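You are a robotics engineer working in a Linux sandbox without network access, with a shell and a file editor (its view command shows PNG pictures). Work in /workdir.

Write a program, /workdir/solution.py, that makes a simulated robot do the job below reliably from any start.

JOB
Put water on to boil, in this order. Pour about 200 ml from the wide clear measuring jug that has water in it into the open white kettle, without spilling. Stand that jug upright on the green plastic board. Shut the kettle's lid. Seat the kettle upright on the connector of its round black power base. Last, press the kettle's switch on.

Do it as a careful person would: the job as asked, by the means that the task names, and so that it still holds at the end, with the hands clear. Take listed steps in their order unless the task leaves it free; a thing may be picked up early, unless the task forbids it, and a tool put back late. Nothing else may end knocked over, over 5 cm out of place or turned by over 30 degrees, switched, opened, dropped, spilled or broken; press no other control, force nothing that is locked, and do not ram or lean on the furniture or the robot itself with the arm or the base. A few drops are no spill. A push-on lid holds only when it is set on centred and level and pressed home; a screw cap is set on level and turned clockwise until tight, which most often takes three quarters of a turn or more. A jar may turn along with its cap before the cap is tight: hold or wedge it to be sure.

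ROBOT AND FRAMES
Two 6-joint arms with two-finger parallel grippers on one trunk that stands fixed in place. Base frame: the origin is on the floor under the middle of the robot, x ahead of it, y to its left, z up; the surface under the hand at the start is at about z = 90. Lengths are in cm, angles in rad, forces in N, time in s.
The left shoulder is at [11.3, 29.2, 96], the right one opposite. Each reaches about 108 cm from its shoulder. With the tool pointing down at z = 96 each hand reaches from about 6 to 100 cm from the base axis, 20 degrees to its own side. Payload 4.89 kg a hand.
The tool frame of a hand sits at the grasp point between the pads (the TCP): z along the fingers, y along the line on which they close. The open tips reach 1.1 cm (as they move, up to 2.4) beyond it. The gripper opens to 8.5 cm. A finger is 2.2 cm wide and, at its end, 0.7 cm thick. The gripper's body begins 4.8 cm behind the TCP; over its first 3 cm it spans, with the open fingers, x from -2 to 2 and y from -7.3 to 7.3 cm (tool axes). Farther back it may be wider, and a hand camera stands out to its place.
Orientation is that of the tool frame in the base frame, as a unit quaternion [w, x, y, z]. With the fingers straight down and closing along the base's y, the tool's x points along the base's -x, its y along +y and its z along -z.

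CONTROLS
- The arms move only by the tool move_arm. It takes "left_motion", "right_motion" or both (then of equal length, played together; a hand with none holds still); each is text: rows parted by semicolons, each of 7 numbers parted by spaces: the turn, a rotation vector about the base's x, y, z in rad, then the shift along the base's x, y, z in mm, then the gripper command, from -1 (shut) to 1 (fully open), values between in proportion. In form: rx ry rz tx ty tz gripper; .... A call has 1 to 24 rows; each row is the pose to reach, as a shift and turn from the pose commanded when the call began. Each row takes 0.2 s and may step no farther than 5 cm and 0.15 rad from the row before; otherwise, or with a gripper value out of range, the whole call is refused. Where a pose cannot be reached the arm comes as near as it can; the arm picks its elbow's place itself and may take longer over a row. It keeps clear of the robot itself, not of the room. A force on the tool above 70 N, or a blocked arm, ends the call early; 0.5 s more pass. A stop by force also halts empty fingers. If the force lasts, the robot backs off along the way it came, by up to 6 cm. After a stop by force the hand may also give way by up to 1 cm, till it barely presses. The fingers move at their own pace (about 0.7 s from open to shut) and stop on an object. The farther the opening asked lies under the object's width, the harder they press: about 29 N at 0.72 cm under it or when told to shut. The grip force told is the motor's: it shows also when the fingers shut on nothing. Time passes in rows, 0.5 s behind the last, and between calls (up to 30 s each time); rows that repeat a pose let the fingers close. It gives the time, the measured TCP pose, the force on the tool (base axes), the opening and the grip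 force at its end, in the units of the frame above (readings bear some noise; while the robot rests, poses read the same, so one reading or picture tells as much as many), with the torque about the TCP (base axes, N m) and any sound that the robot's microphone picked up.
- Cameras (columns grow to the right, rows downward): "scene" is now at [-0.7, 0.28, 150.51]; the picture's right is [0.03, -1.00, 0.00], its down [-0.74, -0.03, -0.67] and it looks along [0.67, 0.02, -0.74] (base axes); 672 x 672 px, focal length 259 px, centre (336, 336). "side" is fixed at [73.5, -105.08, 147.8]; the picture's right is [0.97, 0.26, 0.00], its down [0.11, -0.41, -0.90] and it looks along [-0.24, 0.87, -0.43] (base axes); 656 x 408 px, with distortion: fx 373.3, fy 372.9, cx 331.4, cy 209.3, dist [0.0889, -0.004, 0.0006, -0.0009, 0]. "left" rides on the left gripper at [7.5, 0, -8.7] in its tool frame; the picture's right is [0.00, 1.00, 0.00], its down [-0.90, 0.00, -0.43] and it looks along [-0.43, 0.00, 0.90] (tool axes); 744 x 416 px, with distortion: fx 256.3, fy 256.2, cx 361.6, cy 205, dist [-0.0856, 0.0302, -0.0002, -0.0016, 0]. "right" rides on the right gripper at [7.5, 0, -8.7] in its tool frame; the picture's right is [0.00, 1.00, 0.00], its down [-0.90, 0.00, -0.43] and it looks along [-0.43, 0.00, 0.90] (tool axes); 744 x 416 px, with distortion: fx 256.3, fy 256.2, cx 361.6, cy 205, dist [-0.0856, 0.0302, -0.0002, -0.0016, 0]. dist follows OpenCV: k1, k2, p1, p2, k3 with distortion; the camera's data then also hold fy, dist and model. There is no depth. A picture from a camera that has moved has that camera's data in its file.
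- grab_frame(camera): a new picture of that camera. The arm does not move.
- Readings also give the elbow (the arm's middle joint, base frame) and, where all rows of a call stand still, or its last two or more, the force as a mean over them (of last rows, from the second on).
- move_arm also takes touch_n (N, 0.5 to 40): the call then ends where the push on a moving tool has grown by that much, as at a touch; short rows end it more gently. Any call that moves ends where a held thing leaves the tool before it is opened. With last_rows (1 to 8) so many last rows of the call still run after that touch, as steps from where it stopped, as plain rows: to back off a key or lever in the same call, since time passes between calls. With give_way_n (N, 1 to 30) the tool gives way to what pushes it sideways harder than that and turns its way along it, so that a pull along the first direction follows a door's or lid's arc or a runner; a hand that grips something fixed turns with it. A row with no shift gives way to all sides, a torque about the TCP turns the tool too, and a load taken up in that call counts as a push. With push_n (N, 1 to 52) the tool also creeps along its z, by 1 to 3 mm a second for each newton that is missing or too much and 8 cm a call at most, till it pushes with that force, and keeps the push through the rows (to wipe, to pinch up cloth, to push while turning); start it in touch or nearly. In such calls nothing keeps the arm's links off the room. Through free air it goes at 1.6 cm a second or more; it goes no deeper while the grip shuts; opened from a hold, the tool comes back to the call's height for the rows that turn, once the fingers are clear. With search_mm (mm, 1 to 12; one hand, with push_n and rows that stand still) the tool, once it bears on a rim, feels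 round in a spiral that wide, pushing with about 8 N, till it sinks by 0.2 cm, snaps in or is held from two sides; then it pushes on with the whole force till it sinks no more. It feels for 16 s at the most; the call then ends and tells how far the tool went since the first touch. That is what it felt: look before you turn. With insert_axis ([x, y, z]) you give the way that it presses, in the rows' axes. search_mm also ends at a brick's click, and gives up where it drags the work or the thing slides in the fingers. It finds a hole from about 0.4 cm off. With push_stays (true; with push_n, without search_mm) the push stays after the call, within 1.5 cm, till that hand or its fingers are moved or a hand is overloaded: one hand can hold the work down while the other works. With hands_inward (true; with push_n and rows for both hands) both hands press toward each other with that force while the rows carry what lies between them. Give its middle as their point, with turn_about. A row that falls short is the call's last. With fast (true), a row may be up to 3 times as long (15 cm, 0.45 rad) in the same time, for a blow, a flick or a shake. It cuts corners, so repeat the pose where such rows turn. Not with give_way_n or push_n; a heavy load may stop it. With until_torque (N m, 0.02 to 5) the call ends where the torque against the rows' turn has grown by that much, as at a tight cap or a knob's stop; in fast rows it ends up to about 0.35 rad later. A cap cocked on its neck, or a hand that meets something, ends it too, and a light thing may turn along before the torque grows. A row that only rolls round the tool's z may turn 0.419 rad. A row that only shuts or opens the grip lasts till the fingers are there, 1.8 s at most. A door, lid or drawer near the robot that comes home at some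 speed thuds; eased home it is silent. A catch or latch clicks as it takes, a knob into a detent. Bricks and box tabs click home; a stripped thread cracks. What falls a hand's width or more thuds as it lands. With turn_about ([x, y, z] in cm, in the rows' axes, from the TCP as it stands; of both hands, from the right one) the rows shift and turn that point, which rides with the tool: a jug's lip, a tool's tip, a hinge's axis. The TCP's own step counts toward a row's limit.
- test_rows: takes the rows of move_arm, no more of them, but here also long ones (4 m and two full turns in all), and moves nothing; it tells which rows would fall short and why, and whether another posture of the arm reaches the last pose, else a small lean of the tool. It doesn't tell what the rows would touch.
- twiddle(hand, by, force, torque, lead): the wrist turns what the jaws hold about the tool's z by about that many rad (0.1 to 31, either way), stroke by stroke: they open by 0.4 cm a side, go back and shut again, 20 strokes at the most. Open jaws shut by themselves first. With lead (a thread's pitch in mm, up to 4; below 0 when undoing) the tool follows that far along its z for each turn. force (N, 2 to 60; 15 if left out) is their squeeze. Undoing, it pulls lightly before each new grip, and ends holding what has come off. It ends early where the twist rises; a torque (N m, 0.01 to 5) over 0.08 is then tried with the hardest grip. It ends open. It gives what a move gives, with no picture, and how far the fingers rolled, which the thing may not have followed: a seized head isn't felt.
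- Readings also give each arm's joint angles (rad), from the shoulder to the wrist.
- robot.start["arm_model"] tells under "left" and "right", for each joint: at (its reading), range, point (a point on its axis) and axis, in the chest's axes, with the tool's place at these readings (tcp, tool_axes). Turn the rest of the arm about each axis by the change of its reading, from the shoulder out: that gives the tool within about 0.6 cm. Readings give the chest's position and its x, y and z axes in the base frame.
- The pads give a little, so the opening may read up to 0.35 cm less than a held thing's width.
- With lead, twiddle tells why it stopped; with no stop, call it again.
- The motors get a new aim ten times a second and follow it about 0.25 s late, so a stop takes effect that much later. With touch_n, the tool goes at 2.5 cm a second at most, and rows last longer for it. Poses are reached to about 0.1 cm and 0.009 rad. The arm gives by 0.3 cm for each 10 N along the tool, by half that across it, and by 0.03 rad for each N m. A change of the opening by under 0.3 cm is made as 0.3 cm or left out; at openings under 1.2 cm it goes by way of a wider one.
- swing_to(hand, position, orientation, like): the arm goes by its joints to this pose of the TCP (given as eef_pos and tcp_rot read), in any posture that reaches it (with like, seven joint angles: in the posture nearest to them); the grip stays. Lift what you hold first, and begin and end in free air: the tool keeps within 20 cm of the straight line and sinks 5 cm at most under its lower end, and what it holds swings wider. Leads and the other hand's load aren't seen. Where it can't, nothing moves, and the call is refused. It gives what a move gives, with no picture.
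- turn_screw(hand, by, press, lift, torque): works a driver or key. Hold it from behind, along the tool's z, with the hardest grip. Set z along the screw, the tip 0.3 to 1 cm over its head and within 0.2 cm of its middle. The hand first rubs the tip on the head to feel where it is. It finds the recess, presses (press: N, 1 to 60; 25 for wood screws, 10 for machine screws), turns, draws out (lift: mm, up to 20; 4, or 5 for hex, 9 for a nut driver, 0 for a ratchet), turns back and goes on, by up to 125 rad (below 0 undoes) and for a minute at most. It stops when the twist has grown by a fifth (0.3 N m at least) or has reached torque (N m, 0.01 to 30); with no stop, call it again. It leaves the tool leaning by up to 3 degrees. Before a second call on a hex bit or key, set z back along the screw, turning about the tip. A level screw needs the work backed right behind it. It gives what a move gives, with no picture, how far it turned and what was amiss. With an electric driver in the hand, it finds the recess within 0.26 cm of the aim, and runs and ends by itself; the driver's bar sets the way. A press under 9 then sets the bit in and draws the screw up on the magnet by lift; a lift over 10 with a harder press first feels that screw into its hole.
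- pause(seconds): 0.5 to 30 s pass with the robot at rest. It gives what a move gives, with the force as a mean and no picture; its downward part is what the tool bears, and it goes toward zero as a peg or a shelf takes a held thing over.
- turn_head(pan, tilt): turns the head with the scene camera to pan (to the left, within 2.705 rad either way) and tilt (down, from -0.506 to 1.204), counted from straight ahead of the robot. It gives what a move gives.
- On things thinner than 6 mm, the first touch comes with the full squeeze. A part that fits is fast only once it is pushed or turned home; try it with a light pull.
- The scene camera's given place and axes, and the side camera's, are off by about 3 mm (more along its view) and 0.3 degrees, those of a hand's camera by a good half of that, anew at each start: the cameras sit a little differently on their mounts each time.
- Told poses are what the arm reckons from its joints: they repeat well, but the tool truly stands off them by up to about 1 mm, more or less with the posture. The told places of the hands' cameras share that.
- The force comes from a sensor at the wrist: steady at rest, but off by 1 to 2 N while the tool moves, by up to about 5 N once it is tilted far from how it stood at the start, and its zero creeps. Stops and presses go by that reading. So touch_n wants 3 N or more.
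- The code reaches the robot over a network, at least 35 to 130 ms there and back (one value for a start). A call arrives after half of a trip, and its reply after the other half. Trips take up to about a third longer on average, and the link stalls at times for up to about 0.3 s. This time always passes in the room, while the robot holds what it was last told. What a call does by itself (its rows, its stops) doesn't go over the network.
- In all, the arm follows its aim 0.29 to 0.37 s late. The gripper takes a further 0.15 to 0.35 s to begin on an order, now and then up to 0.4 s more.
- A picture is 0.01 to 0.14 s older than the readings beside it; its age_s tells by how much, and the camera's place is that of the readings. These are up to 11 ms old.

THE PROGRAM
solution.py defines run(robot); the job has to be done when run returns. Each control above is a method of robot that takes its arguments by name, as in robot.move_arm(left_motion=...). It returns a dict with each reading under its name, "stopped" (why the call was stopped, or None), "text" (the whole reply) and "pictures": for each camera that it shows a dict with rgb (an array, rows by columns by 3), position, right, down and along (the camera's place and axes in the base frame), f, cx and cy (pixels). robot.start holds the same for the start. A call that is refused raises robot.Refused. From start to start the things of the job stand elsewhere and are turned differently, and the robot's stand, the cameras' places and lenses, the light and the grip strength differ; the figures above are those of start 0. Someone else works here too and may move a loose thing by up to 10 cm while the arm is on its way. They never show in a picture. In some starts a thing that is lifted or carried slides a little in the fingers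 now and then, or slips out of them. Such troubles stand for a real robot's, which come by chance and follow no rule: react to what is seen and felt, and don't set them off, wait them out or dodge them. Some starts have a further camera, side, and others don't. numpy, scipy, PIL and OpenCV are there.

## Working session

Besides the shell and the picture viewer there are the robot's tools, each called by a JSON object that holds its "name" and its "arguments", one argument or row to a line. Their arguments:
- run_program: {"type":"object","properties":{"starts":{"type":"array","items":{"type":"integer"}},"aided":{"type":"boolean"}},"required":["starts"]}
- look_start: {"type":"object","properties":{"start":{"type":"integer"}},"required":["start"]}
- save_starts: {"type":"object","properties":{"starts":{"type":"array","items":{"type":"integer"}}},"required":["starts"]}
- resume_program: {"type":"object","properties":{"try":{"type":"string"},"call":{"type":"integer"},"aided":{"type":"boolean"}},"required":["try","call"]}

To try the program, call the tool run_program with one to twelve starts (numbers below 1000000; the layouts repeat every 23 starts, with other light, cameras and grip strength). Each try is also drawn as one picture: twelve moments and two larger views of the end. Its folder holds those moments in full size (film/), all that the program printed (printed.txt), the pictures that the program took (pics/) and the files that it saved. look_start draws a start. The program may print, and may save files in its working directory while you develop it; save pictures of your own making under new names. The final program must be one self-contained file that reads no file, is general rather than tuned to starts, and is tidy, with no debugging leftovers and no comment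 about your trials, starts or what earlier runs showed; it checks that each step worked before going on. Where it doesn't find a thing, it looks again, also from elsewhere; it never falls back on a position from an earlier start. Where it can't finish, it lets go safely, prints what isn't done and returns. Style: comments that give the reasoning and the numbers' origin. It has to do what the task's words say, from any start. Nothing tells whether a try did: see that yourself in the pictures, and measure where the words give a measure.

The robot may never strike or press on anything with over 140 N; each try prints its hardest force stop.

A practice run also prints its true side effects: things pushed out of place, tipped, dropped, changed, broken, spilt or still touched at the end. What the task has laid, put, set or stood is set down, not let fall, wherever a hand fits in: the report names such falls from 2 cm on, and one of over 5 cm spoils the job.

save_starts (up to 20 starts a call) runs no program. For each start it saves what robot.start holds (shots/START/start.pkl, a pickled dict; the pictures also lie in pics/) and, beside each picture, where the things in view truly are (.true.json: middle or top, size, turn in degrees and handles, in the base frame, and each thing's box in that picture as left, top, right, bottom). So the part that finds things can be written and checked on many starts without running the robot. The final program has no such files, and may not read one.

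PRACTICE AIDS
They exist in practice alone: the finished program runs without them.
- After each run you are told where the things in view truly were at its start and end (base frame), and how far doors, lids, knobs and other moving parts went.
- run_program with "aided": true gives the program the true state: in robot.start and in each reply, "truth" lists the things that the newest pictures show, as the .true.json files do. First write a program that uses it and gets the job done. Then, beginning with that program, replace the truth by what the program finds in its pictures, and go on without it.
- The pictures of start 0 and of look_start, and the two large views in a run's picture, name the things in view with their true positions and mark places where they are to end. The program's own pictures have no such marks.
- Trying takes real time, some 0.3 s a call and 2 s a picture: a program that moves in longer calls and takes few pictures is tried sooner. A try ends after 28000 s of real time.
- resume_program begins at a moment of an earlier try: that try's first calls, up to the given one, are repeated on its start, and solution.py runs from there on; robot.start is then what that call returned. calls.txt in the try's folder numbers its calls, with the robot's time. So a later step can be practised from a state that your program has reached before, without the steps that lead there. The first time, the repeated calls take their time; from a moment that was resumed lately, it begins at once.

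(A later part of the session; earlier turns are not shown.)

View /workdir/viz/s4.png

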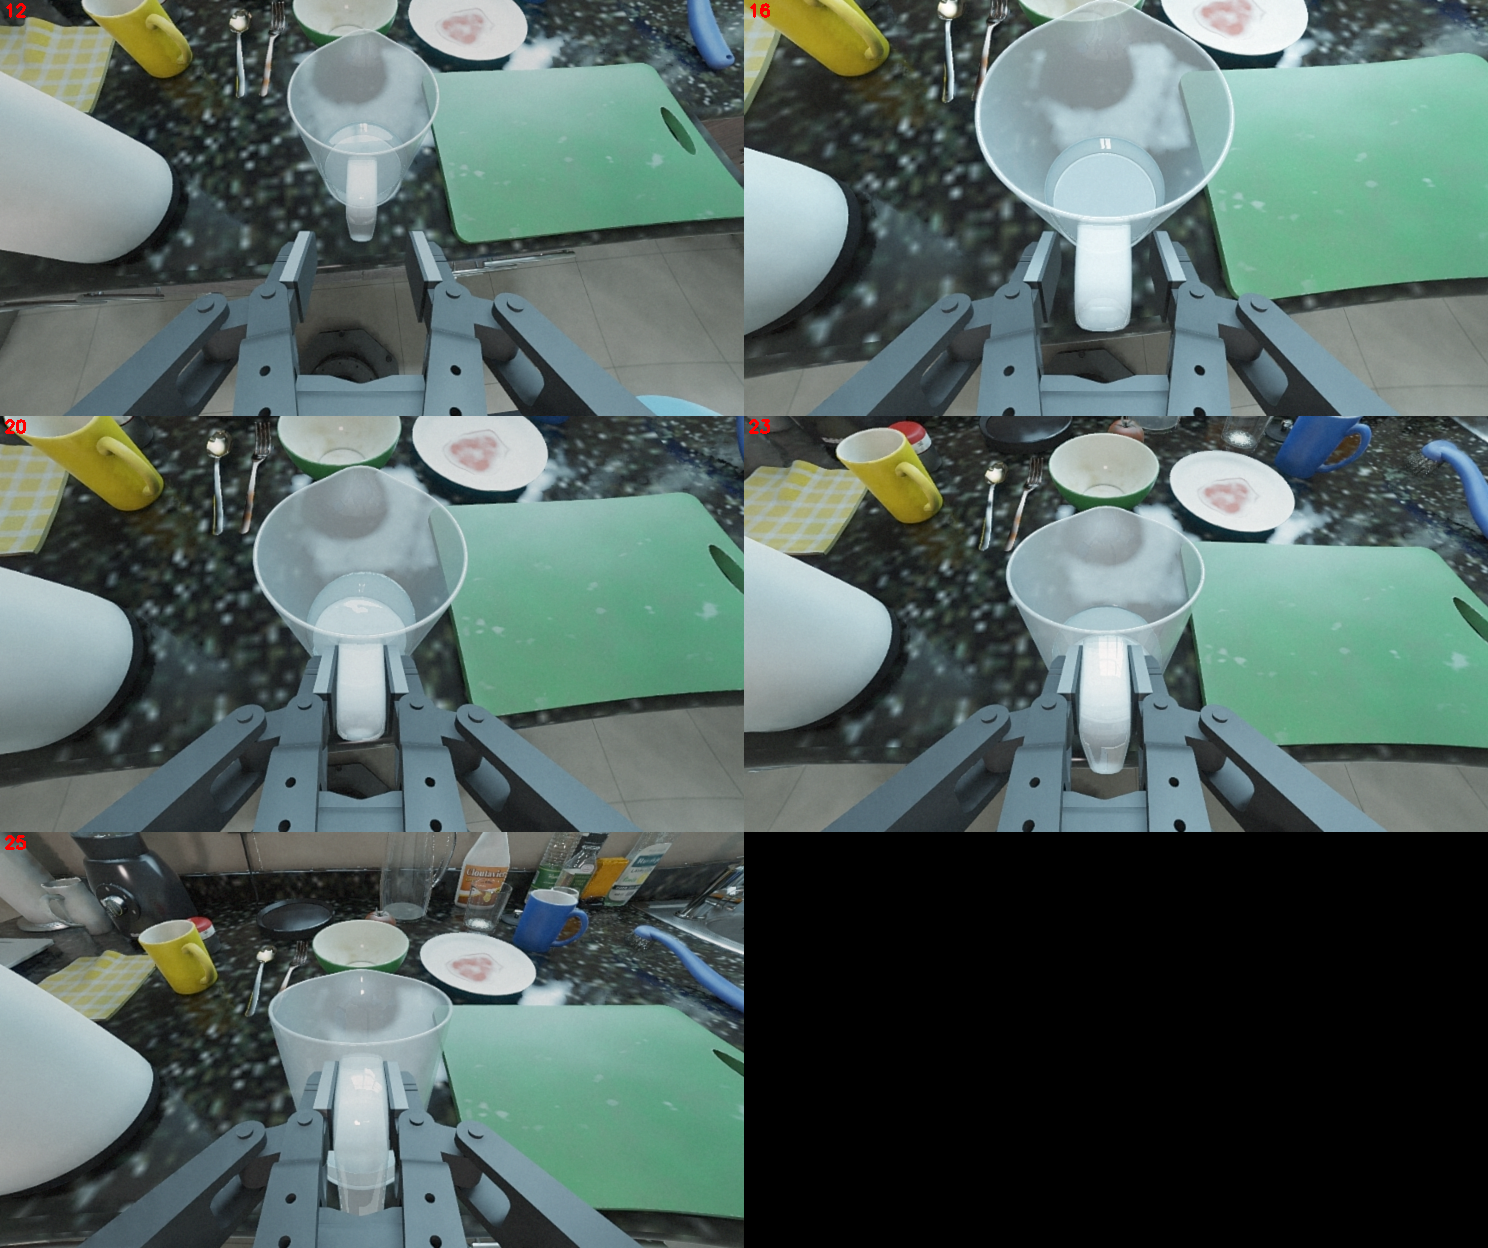

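View /workdir/viz/s21.png

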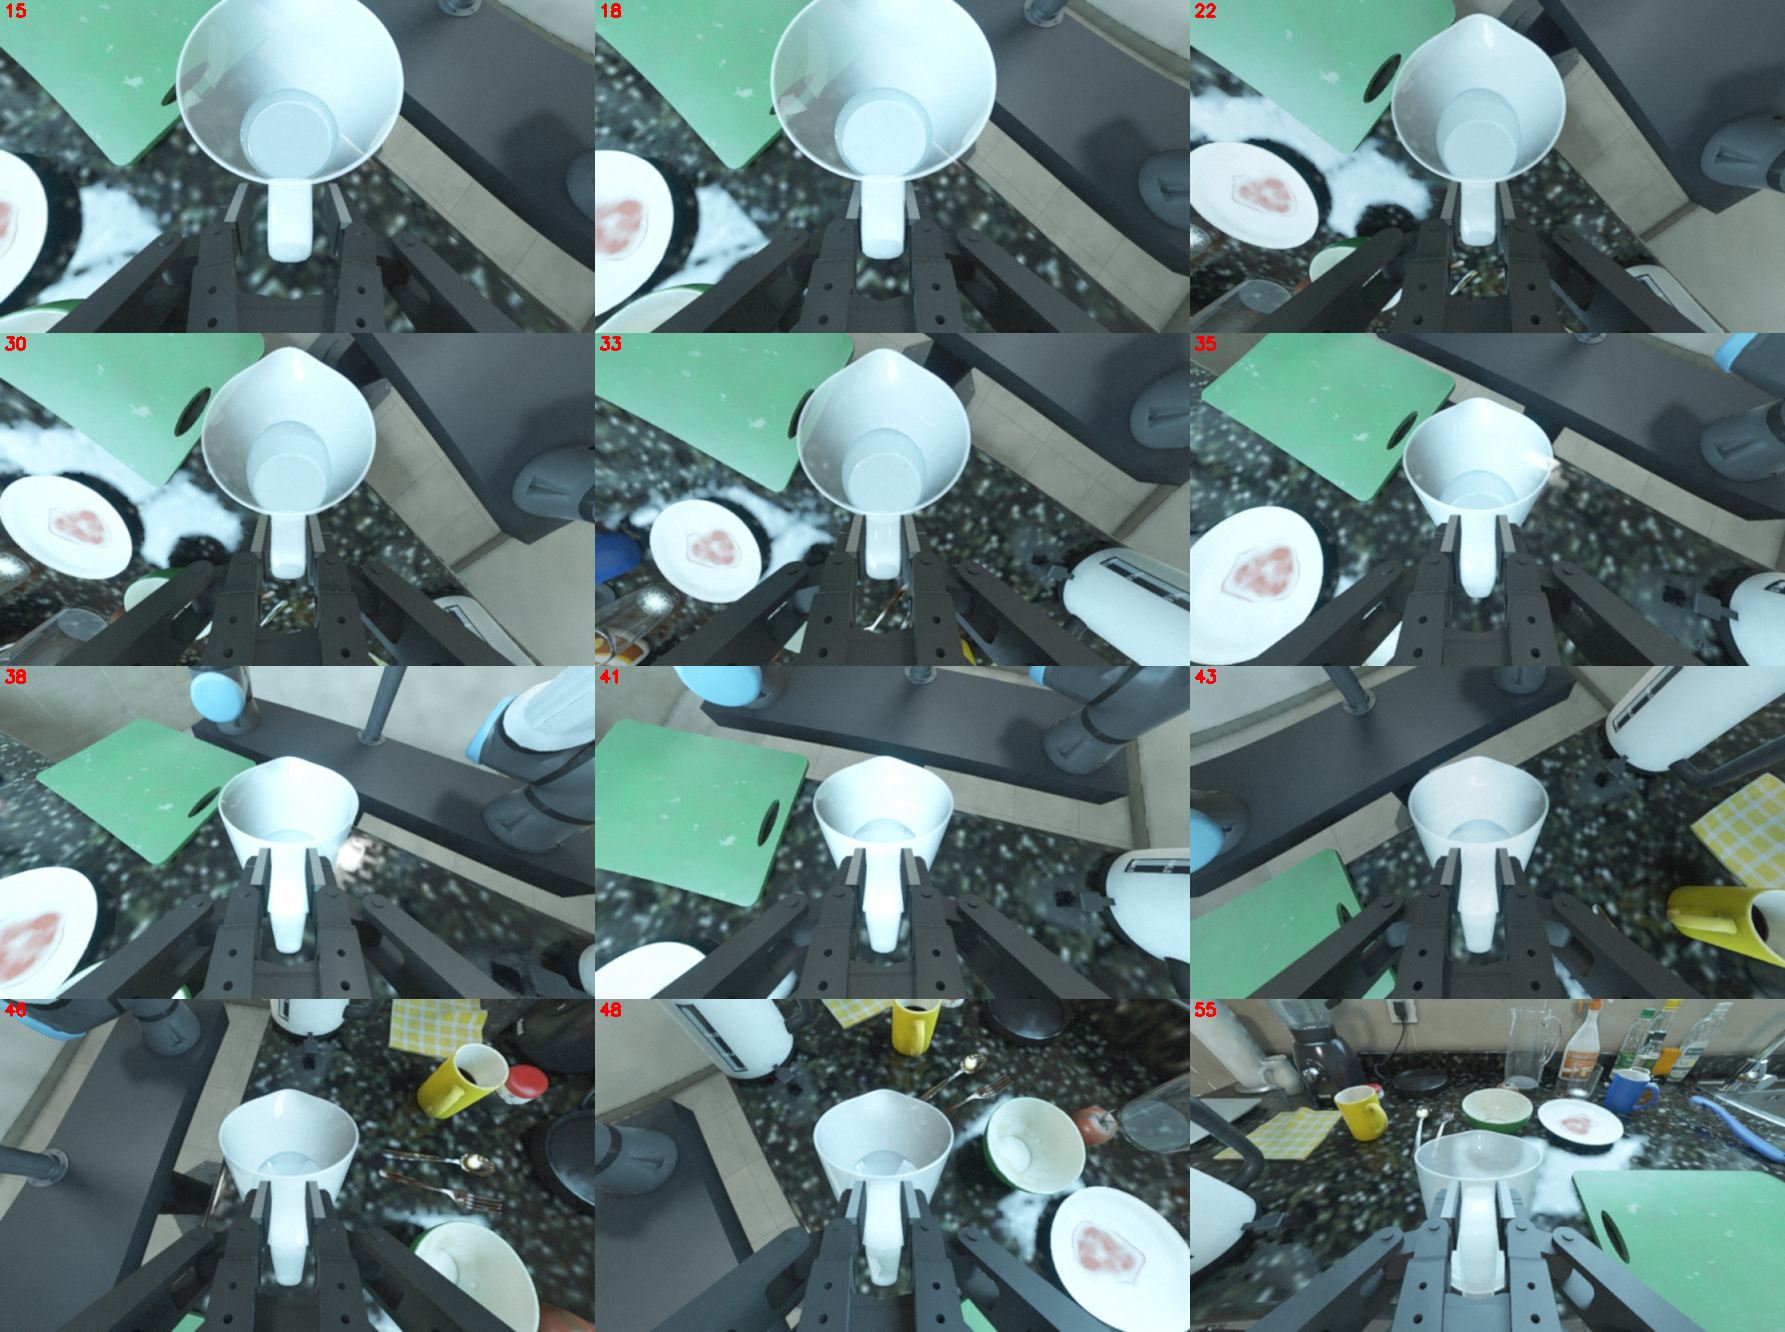

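```bash
cd /workdir; cat src/d_vision.py; cat devlib.py devjob.py; cat runs/021_start4/pics/020_left.json
```

```text
# ---------------------------------------------------------------- pictures
class Picture:
    """A camera's picture. `screens` are the balls (centres, radii) that may hide things in it."""

    def __init__(self, data, screens):
        self.rgb = np.asarray(data["rgb"], np.float32)
        self.eye = np.array(data["position"], float)
        self.axes = np.array([data["right"], data["down"], data["along"]], float)
        self.focal = np.array([data["f"], data.get("fy", data["f"])])
        self.centre = np.array([data["cx"], data["cy"]])
        self.distortion = data.get("dist", np.zeros(5))
        self.screens = screens
        self.fields = {}

    def project(self, points):
        p = (points - self.eye) @ self.axes.T
        x, y = np.clip(np.moveaxis(p[..., :2] / np.maximum(p[..., 2:], 1e-3), -1, 0), -9, 9)
        k1, k2, p1, p2, k3 = self.distortion
        r = x * x + y * y
        gain = 1 + r * (k1 + r * (k2 + r * k3)) + 2 * (p1 * y + p2 * x)
        return np.stack([x * gain + p2 * r, y * gain + p1 * r], -1) * self.focal + self.centre

    def shows(self, points):
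        pixels = self.project(points)
        inside = ((pixels > 2) & (pixels < np.array(self.rgb.shape[1::-1]) - 3)).all(-1)
        return inside & in_sight(self.eye, points, *self.screens)

    def features(self, channel, blur):
        """For each pixel the gradient, scaled by the strongest one nearby so that it is near 1 on any
        clear edge, whatever the light; and how much it looks like black plastic, from -1 to 1."""
        if (channel, blur) not in self.fields:
            image = cv2.GaussianBlur(channel(self.rgb), (0, 0), blur)
            slope = np.dstack([cv2.Sobel(image, cv2.CV_32F, *order) / 8 for order in ((1, 0), (0, 1))])
            steepness = np.linalg.norm(slope, axis=2)
            strongest = cv2.dilate(steepness, np.ones((2 * round(blur + 1) + 1,) * 2))
            # The added floor, about three times the grain's gradient, keeps even areas near zero.
            slope /= strongest[..., None] + np.float32(1.5 / blur)
            # The plastic stays below a grey of 75 and is even; the stone is as dark, but speckled.
            even = 1 - 13 * blur * cv2.GaussianBlur(steepness, (0, 0), 1) / (np.abs(image) + 1)
            plastic = np.minimum(np.clip((100 - image) / 25, -1, 1), np.clip(even, -0.5, 1))
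            self.fields[channel, blur] = np.dstack([slope, plastic]).astype(np.float32)
        return self.fields[channel, blur]


def in_sight(eye, points, centres, radii):
    """Whether the lines from the eye to the points miss all balls; those at the eye itself are its mount."""
    apart = np.linalg.norm(centres - eye, axis=1)
    centres, radii, apart = (a[apart > radii + 2] for a in (centres, radii, apart))
    along = unit(points - eye) @ (centres - eye).T
    between = (along > 0) & (along < np.linalg.norm(points - eye, axis=-1)[:, None])
    return ~(between & (apart ** 2 - along ** 2 < radii ** 2)).any(1)


def sample(image, pixels):
    return cv2.remap(image, pixels.astype(np.float32), None, cv2.INTER_LINEAR)


def brightness(rgb):
    return rgb.mean(-1)


def greenness(rgb):
    return rgb[..., 1] - (rgb[..., 0] + rgb[..., 2]) / 2


# ---------------------------------------------------------------- outlines
# A thing is found by laying its outline over the pictures. An outline has a row for each of its points:
# place (3), direction (3), polarity and weight. Seen from the camera the thing lies to the left of the
# direction; the polarity tells whether it is brighter there than to the right, darker, or either.
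# Points marked PLASTIC lie within a black part instead: its edges hardly show on the dark stone.
BRIGHT, DARK, EITHER, PLASTIC = 1, -1, 0, 2
GLARE = 0.4  # pixels by which the bright side of an edge spreads over the dark one


def edge(points, polarity, weight=1.0):
    """A sharp edge through these points."""
    n = len(points)
    return np.c_[points, unit(np.gradient(points, axis=0)), np.full(n, polarity), np.full(n, weight)]


def tube(axis, radii, eye, polarity, weight=1.0):
    """The two sides of a round body with these radii about the points of its axis, as the eye sees them."""
    radii = np.broadcast_to(radii, len(axis))[:, None]
    step = np.gradient(axis, axis=0)
    ahead = unit(step)
    taper = np.gradient(radii, axis=0) / np.linalg.norm(step, axis=1, keepdims=True)
    height = ((eye - axis) * ahead).sum(1, keepdims=True)
    out = eye - axis - height * ahead
    # The line of sight grazes the body this far round from the side that faces the eye.
    cosine = (radii + taper * height) / np.linalg.norm(out, axis=1, keepdims=True)
    sine = np.sqrt(np.maximum(1 - cosine ** 2, 0))
    sides = []
    for side in (1, -1):
        spoke = cosine * unit(out) + side * sine * np.cross(ahead, unit(out))
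        sides.append(np.c_[axis + radii * spoke, side * unit(ahead + taper * spoke),
                           np.full(len(axis), polarity), weight * (sine > 0.1)])
    return np.vstack(sides)


def polyline(corners, step=0.8):
    corners = np.array(corners, float)
    marks = np.r_[0, np.cumsum(np.linalg.norm(np.diff(corners, axis=0), axis=1))]
    return np.transpose([np.interp(np.arange(step / 2, marks[-1], step), marks, axis) for axis in corners.T])


def spouted_rim(radius, z, reach, width):
    """A rim that is drawn out toward -x into a spout, in the shape of a bell curve."""
    angle = np.linspace(-np.pi, np.pi, 60, endpoint=False)
    angle -= 0.35 * np.sin(angle)  # closer steps at the spout
    return (radius + reach * np.exp(-(angle / width) ** 2))[:, None] * heading(angle + np.pi) + z * UP


def unhidden(parts, eye, solids):
    """The parts of an outline, less what the thing's own solids hide."""
    rows = np.vstack(parts)
    rays = rows[:, :3] + unit(eye - rows[:, :3]) * np.arange(0.8, 22, 0.8)[:, None, None]
    seen = rows[:, 7] > 0
    for distance in solids:
        seen &= distance(rays).min(0) > 0
    return rows[seen]


def jug_outline(eye, round_only=False):
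    axis = np.linspace((0, 0, 0.6), (0, 0, 11), 14)
    body = [tube(axis, np.interp(axis[:, 2], (0, JUG_HEIGHT), (JUG_FOOT, JUG_RADIUS - 0.05)), eye, BRIGHT, 0.7),
            edge(ring(JUG_FOOT, 0.1, 36), BRIGHT, 0.7)]
    if not round_only:
        # The handle is a strap, 2.3 cm wide and 1 cm thick, so its breadth depends on the view.
        bar = polyline([(6.3, 0, 13.5), (8.5, 0, 13.25), (9.55, 0, 12), (9.5, 0, 9), (9.35, 0, 3.5)], 0.6)
        facing = unit(np.cross(np.gradient(bar, axis=0), eye - bar))[:, 1]
        body.append(tube(bar, np.sqrt(0.25 + 1.07 * facing ** 2), eye, BRIGHT))
    rim = spouted_rim(JUG_RADIUS, JUG_HEIGHT, 0 if round_only else 1.16, 0.3)
    return np.vstack([edge(rim, BRIGHT),
                      unhidden(body, eye, [cone(np.eye(4), JUG_FOOT - 0.3, JUG_RADIUS - 0.4, JUG_HEIGHT)])])


def kettle_outline(eye, round_only=False, lid_angle=0.0):
    """The white wall ends 1.9 cm over the counter, on a black foot; the mouth is dark, lid or no lid."""
    axis = np.linspace((0, 0, 2.2), (0, 0, 18), 20)
    parts = [tube(axis, np.interp(axis[:, 2], (2, KETTLE_HEIGHT), (KETTLE_FOOT, KETTLE_RADIUS)), eye, BRIGHT),
             edge(ring(KETTLE_FOOT - 0.06, 1.82, 56), BRIGHT),
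             edge(spouted_rim(5.56, KETTLE_HEIGHT, 0 if round_only else 2.0, 0.28), DARK, 0.7)]
    if not round_only:
        bar = polyline([(6.8, 0, 17.95), (9.5, 0, 18), (11.3, 0, 17.4), (12.15, 0, 15.8), (12.5, 0, 7),
                        (11.95, 0, 5.3), (10.3, 0, 4.05), (8.2, 0, 4.05)])
        lid = lid_pose(np.eye(4), lid_angle)
        parts += [tube(bar, 1.1, eye, EITHER, 0.8), edge(bar[1:], PLASTIC, 0.4),
                  edge(placed(lid, ring(5.85, 0, 34, -2.4, 2.4)), EITHER, 0.6)]  # the lid is cut off at the spout
        # From above, the white rim of the spout is what shows the kettle's turn best.
        parts.append(edge(spouted_rim(KETTLE_RADIUS, KETTLE_HEIGHT, 2.0, 0.3)[23:38], BRIGHT, 1.2))
        parts = [unhidden(parts, eye, [cone(lid, 5.5, 5.5, 0.6)])]
        parts += [edge(placed(lid, ring(radius, 0.3, 4 * radius)), PLASTIC, 0.3) for radius in (2, 3, 4)]
    return unhidden(parts, eye, [cone(pose((0, 0, 1.9)), KETTLE_FOOT - 0.4, KETTLE_RADIUS - 0.5, KETTLE_HEIGHT - 2.2)])


def base_outline(eye):
    """Black on dark stone: whether an edge is light or dark depends on what it mirrors."""
    foot = unhidden([edge(ring(BASE_RADIUS, 0.3, 48), EITHER, 0.5)], eye,
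                    [cone(np.eye(4), BASE_RADIUS - 0.2, BASE_RADIUS - 0.2, BASE_HEIGHT)])
    return np.vstack([edge(ring(BASE_RADIUS, BASE_HEIGHT, 56), EITHER), edge(ring(BASE_DISH, BASE_SEAT, 56), EITHER),
                      foot])


def board_outline(eye):
    """Its frame lies in its top. The corners are rounded, and left out."""
    corners = np.array([(1, 1, 0), (-1, 1, 0), (-1, -1, 0), (1, -1, 0)]) * BOARD_SIZE / 2
    return np.vstack([edge(polyline([a, b], 1.0)[2:-2], BRIGHT) for a, b in zip(corners, np.roll(corners, -1, 0))])


def kitchen_outline(eye):
    """The top of the stone upstand, the counter's left end, the gleam along its front, the cupboard's side."""
    lines = [((-1, -140, 7.7), (-1, -10, 7.7), DARK), ((-10, 0, 0), (-76, 0, 0), DARK),
             ((-75.5, 0, 0), (-75.5, -100, 0), BRIGHT), ((-76.5, 0, 0), (-76.5, -100, 0), DARK),
             ((-30.6, -59.2, 51.8), (0, -59.2, 51.8), BRIGHT),
             ((-30.6, -59.2, 52), (-30.6, -59.2, 80), DARK), ((0, -58.7, 52), (0, -58.7, 80), BRIGHT)]
    return np.vstack([edge(polyline([a, b], 1.5), polarity) for a, b, polarity in lines])


def matcher(outline, near, pictures, blur, channel=brightness, clutter=None):
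    """A function that rates poses close to `near`, from about 0 (clutter) to 1 (every edge in its place).

    Given the rating to expect of `clutter`, it sums what the points rate above that instead. This serves
    to choose between poses that show different parts: a mean would favour one that hides the faint parts.
    """
    views = []
    for picture in pictures:
        eye = point(np.linalg.inv(near), picture.eye)
        rows = outline(eye)
        rows = rows[picture.shows(placed(near, rows[:, :3]))]
        if len(rows):
            start, end = (picture.project(placed(near, rows[:, :3] + s * rows[:, 3:6])) for s in (0, 0.05))
            # An edge that is seen end-on is short in the picture, and counts for less.
            weights = rows[:, 7] * np.linalg.norm(np.cross(unit(rows[:, :3] - eye), rows[:, 3:6]), axis=1)
            views.append((picture, rows[:, :3], rows[:, 6], weights, unit(end - start + 1e-9)))
    # A few points may match by chance, so a small part of an outline cannot rate high.
    total = sum(view[3].sum() for view in views) + 10

    def rate(poses):
        sums = np.zeros(len(poses))
        for picture, points, polarity, weights, direction in views:
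            left = direction[:, ::-1] * (1, -1)
            pixels = picture.project(placed(poses, points)) - GLARE * polarity[:, None] * left
            found = sample(picture.features(channel, blur), pixels)
            across, along = (found[..., :2] * left).sum(-1), (found[..., :2] * direction).sum(-1)
            sums += np.select([polarity == PLASTIC, polarity == EITHER], [found[..., 2], across ** 2 - along ** 2],
                              np.maximum(across * polarity, 0) ** 2 - along ** 2 / 2) @ weights
        return sums / total if clutter is None else sums - clutter * total
    return rate


def evidence(outline, at, pictures, channel=brightness, clutter=0.05):
    return matcher(outline, at, pictures, 1.0, channel, clutter)(at[None])[0]


def refine(outline, guess, pictures, spread, channel=brightness, pivot=(0, 0, 0)):
    """The best pose near a guess, and its rating. `spread` tells how far it may be off: three shifts
    along its own axes and three turns about the pivot. Each round draws tries like the last one's best."""
    dice = np.random.default_rng(0)
    mean, scatter = np.zeros(6), np.eye(6)

    def poses(tries):
        moves = np.tile(np.eye(4), (len(tries), 1, 1))
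        moves[:, :3, :3] = Rotation.from_rotvec((tries * spread)[:, 3:]).as_matrix()
        moves[:, :3, 3] = (tries * spread)[:, :3] + pivot
        return guess @ moves @ pose(-np.array(pivot))

    for blur in (2.0, 2.0, 2.0, 1.0, 1.0, 1.0, 1.0):
        rate = matcher(outline, poses(mean[None])[0], pictures, blur, channel)
        tries = dice.multivariate_normal(mean, scatter, 70 * np.count_nonzero(spread))
        # The small penalty keeps the guess in those directions that the pictures do not show.
        best = tries[np.argsort(0.002 * (tries ** 2).sum(1) - rate(poses(tries)))[:len(tries) // 12]]
        mean, scatter = best.mean(0), 1.3 * np.cov(best.T) + 0.05 * scatter
    return poses(mean[None])[0], rate(poses(mean[None]))[0]


def rating(hit):
    return hit[1]


def scan(outline, low, high, z, yaws, pictures, channel=brightness, keep=3):
    """The most promising upright poses in a rectangle, each from a tile of its own."""
    offsets = np.array([pose((x, y, 0)) for x in np.arange(-4, 4, 0.5) for y in np.arange(-4, 4, 0.5)])
    found = []
    for x, y, yaw in itertools.product(*(np.arange(a + 4, b + 4, 8) for a, b in zip(low, high)), yaws):
        near = upright((x, y, z), yaw)
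        ratings = matcher(outline, near, pictures, 2.0, channel)(offsets @ near)
        found.append((offsets[ratings.argmax()] @ near, ratings.max()))
    return [at for at, _ in sorted(found, key=rating)[-keep:]]


def find_vessel(outline, low, high, z, pictures):
    """Search a rectangle for a vessel: first for its round body, then for the turn of handle and spout."""
    body = partial(outline, round_only=True)
    hits = [refine(body, at, pictures, (0.5, 0.5, 0, 0, 0, 0)) for at in scan(body, low, high, z, [0], pictures)]
    middle = max(hits, key=rating)[0][:3, 3]
    nearby = np.array([pose((x, y, 0), (0, 0, yaw)) for x in (-0.2, 0, 0.2) for y in (-0.2, 0, 0.2)
                       for yaw in rad(np.arange(-6, 6, 1.5))])
    hits = []
    for near in (upright(middle, yaw) for yaw in rad(np.arange(0, 360, 12))):
        sums = matcher(outline, near, pictures, 1.0, clutter=0.05)(near @ nearby)
        hits.append((near @ nearby[sums.argmax()], sums.max()))
    hits = [refine(outline, at, pictures, (0.25, 0.25, 0, 0, 0, 0.04)) for at, _ in sorted(hits, key=rating)[-3:]]
    return max(hits, key=lambda hit: evidence(outline, hit[0], pictures))


def find_round(outline, low, high, z, pictures):
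    """Search a rectangle for a thing whose turn is known or does not matter."""
    return max((refine(outline, at, pictures, (0.6, 0.6, 0, 0, 0, 0))
                for at in scan(outline, low, high, z, [0], pictures)), key=rating)


def find_base(outline, low, high, z, pictures):
    """The power base may lie on its own cord, and so a little askew."""
    return refine(outline, find_round(outline, low, high, z, pictures)[0], pictures, (0.4, 0.4, 0.25, 0.04, 0.04, 0))


def find_board(outline, low, high, z, pictures):
    """The board is near the greenest patch of its size; its edges do the rest."""
    x, y = np.meshgrid(*map(np.arange, np.subtract(low, 15), np.add(high, 15)))
    grid = np.dstack([x, y, np.full_like(x, z)])
    green = np.max([sample(greenness(picture.rgb), picture.project(grid)) for picture in pictures], 0)
    middle = grid.reshape(-1, 3)[cv2.GaussianBlur(green, (0, 0), 9).argmax(), :2]
    hits = scan(outline, middle - 8, middle + 8, z, rad(np.arange(0, 180, 5)), pictures, greenness)
    return max((refine(outline, at, pictures, (0.7, 0.7, 0, 0, 0, 0.04), greenness) for at in hits), key=rating)


def find_held(outline, expected, pad, picture):
    """The pose of a held vessel. It can slide between the pads and pivot there, in its handle's plane."""
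    spread = np.array([0.3, 0.15, 0.3, 0.015, 0.04, 0.015])
    nearby = np.array([pivoted(pad, angle, (x, 0, z)) for angle in rad(np.arange(-4, 5, 2))
                       for x in np.arange(-2, 2.1, 0.4) for z in np.arange(-2.8, 1, 0.4)])
    hits = []
    for near in (expected @ pivoted(pad, angle) for angle in rad(np.arange(-40, 41, 10))):
        sums = matcher(outline, near, [picture], 2.0, clutter=0.05)(near @ nearby)
        hits.append((near @ nearby[sums.argmax()], sums.max()))
    still, slid = (refine(outline, at, [picture], spread, pivot=pad) for at in (expected, max(hits, key=rating)[0]))
    return slid if evidence(outline, slid[0], [picture]) > evidence(outline, still[0], [picture]) + 2 else still


from job import *
import time,sys
np.set_printoptions(precision=2,suppress=True,linewidth=200)
def true_pose(T,name):
    t=T[name]; c=np.array(t['centre'],float)
    d=np.array(t['handles'][0])-c; y=np.arctan2(d[1],d[0])
    off,dz,hr,zc=(1.55,.75,8.0,7.25) if 'jug' in name else (3.1,1.5,9.36,9.8)
    a=np.arcsin(d[2]/np.linalg.norm(d))-np.arctan2(dz,hr) if t['tilt'] else 0
    return upright(c,y)@pose(turn=(0,-a,0))@pose((-off,0,-zc))
class DevLink:
    def __init__(s,robot):
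        s.robot=robot; s.reply=robot.start; s.T={}; s.note(robot.start)
    def note(s,r):
        for t in r.get('truth') or []: s.T[t['name']]=t
    def call(s,name,**kw):
        r=getattr(s.robot,name)(**kw); s.note(r)
        if 'left_eef_pos' in r: s.reply=r
        if r['stopped']: print('   stopped:',r['stopped'])
        if r.get('heard'): print('   heard:',r['heard'])
        return r
    def look(s,c): return s.call('grab_frame',camera=c)['pictures'][c]
def travel(arm,T,obs,other=None):
    if other: obs=obs+[cluster(*other.body())]
    q=inverse(arm.hand,T); assert q is not None,'no ik'
    w=plan_way(arm.hand,arm.joints,q[0],max(arm.opening,arm.read('gripper_width')),obs); assert w is not None,'no way'
    ok=arm.follow(forward(arm.hand,w)[0])
    if not ok: print('travel fell short',gap(arm.pose,T),arm.link.reply['text'][-300:])
    return ok

SHIFT={0:(0,0),1:(0,0),2:(-5,0),3:(5,5),4:(5,-5),5:(0,-5),6:(0,5),9:(0,0),10:(1,-1),11:(-5,-5),13:(.5,0),14:(5,0),15:(0,-5),16:(0,-5),17:(-5,0),18:(0,-5),19:(0,0),20:(0,5),21:(0,5),22:(0,0)}
def true_corner(s): return np.array([110,84.2,90.])+(*SHIFT[s%23],0)
"""Development wrapper: logs calls, sightings against the truth, and saves what each picture truly shows."""
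from devlib import *
import job as J, json, re, traceback
class DLink(Link):
    def __init__(s,robot):
        super().__init__(robot); s.T={}; s.note(robot.start); s.n=0; s.log=[]
    def note(s,r):
        for t in r.get('truth') or []: s.T[t['name']]=t
    def call(s,name,**kw):
        r=super().call(name,**kw); s.note(r); s.n+=1
        h=[l for l in r['text'].splitlines() if l.startswith('heard')]
        if r['stopped'] or h:
            hand='right' if 'right_motion' in kw else 'left'
            print(f'   [{s.n}] t={s.reply["time"]}',str(r['stopped'])[:70],h,s.reply[hand+'_eef_pos'],s.reply[hand+'_contact_force'])
        return r
_follow=Arm.follow
def follow(s,path,*a,**k):
    ok=_follow(s,path,*a,**k)
    if not ok and not s.link.reply['stopped']: print(f'   [{s.link.n}] FELL SHORT',s.hand,s.joints,s.pose[:3,3],'goal',path[-1][:3,3],inverse(s.hand,path[-1]),'|',s.link.reply['text'][:400])
    return ok
Arm.follow=follow
NAMES={JUG:'measuring jug',KETTLE:'kettle',BOARD:'plastic board',BASE:'kettle base'}
def perr(A,P):
    D=np.linalg.inv(P)@A; return f'{D[:3,3]} {np.degrees(Rotation.from_matrix(D[:3,:3]).as_rotvec()).round(1)}'
def callers(): return [f.name for f in traceback.extract_stack() if f.filename.endswith('/job.py')]
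class DJob(Job):
    def __init__(s,robot):
        super().__init__(robot); s.link=DLink(robot); s.left.link=s.right.link=s.link; s.meta=[]
    def say(s,*a): print(f'[{s.link.n}] t={s.link.reply["time"]}',*a,flush=True)
    def terr(s,v,at=None):
        at=s.at[v] if at is None else at
        o=f'{at[:3,3].round(1)} y{np.degrees(yaw_of(at)):.0f} t{np.degrees(tilt_of(at)):.1f}'
        if NAMES[v] not in s.link.T: return o
        if v in (BOARD,BASE): return o+f' err {at[:2,3]-s.link.T[NAMES[v]]["centre"][:2]}'
        return o+f' err {perr(at,true_pose(s.link.T,NAMES[v]))}'
    def look(s,c):
        p=super().look(c); r=s.link.reply
        s.meta.append(dict(n=s.link.n,camera=c,by=callers()[-4:],T=dict(s.link.T),corner=None if s.corner is None else s.corner.tolist(),water=(s.filled,s.water),held=s.held and s.held.name,holder=s.holder and s.holder.hand,lid=s.lid_angle,
            at={v.name:a.tolist() for v,a in s.at.items()},grip=None if s.grip is None else s.grip.tolist(),
            r={k:r[k] for k in r if k.endswith(('joint angles','gripper_width','eef_pos','tcp_rot','contact_force')) or k=='time'}))
        json.dump(s.meta,open('meta.json','w')); return p
    def spot(s,thing,pictures,anywhere=False):
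        at=super().spot(thing,pictures,anywhere)
        s.say('  spot',thing.name[4:],'/'.join(callers()[-2:]),len(pictures),'NONE' if at is None else f'{s.terr(thing,at)} ev {evidence(s.outline(thing),at,pictures,thing.channel,CLUTTER):.0f}')
        return at
    def check_hold(s):
        r=super().check_hold(); s.say('  hold',s.terr(s.held),'grip',s.grip[[0,2],3],round(np.degrees(np.arcsin(-s.grip[2,2])),1),s.holder.read('gripper_width')); return r
    def measure_water(s):
        v=super().measure_water(); s.say('water',v); return v
    def take(s,v,arm,g):
        s.say('take',arm.hand,v.name,round(np.degrees(np.arcsin(-g[2,2]))),'cam',np.sign(g[2,0])); super().take(v,arm,g)
    def carry(s,route,onto=None):
        s.say('carry to',onto and onto.name,route[-1][:3,3],round(np.degrees(yaw_of(route[-1]))),'route',len(route),'z',route[:,2,3].max().round()); super().carry(route,onto)
    def let_go(s,arm):
        if s.held: s.say('let go',s.terr(s.held),arm.read('contact_force'))
        super().let_go(arm)
    def begin_poke(s,*a):
        arm,path=super().begin_poke(*a); s.say('poke',arm.hand,'z',path[0][:3,2],'x',path[0][:3,0]); return arm,path
    def attempt(s,step):
        s.say('=====',step.__name__); return super().attempt(step)
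    def look_from(s,arm,*a):
        r=super().look_from(arm,*a)
        if not r: s.say('NO VIEW',arm.hand,callers()[-2:])
        return r
def run(robot):
    J.Job=DJob; t=time.process_time(); print('wall',time.strftime('%T'))
    try: J.run(robot)
    except Exception: traceback.print_exc(file=sys.stdout)
    print('cpu',round(time.process_time()-t),'wall',time.strftime('%T'))
def restore(robot,run,n):
    import glob
    run=glob.glob(f'/workdir/runs/{run}*')[0]; s=int(run.split('start')[-1]); m=[m for m in json.load(open(run+'/meta.json')) if m['n']<=n][-1]
    j=DJob(robot); j.link.T={**m['T'],**j.link.T}; V={v.name:v for v in NAMES}
    j.at={V[k]:np.array(a) for k,a in m['at'].items()}; j.lid_angle=m['lid']; j.corner=np.array(m['corner'])
    j.filled,j.water=m['water']; j.link.n=n
    if m['held']:
        j.held=V[m['held']]; j.holder=getattr(j,m['holder']); j.grip=np.array(m['grip']); j.holder.opening=0
    return j
{"position": [42.53, -11.0, 117.31], "right": [-0.0973, -0.9953, 0.0063], "down": [-0.9384, 0.0897, -0.3338], "along": [0.3316, -0.0384, -0.9427], "f": 256.3, "cx": 361.6, "cy": 205.0, "fy": 256.2, "dist": [-0.0856, 0.0302, -0.0002, -0.0016, 0], "model": "radial", "age_s": 0.084}
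```

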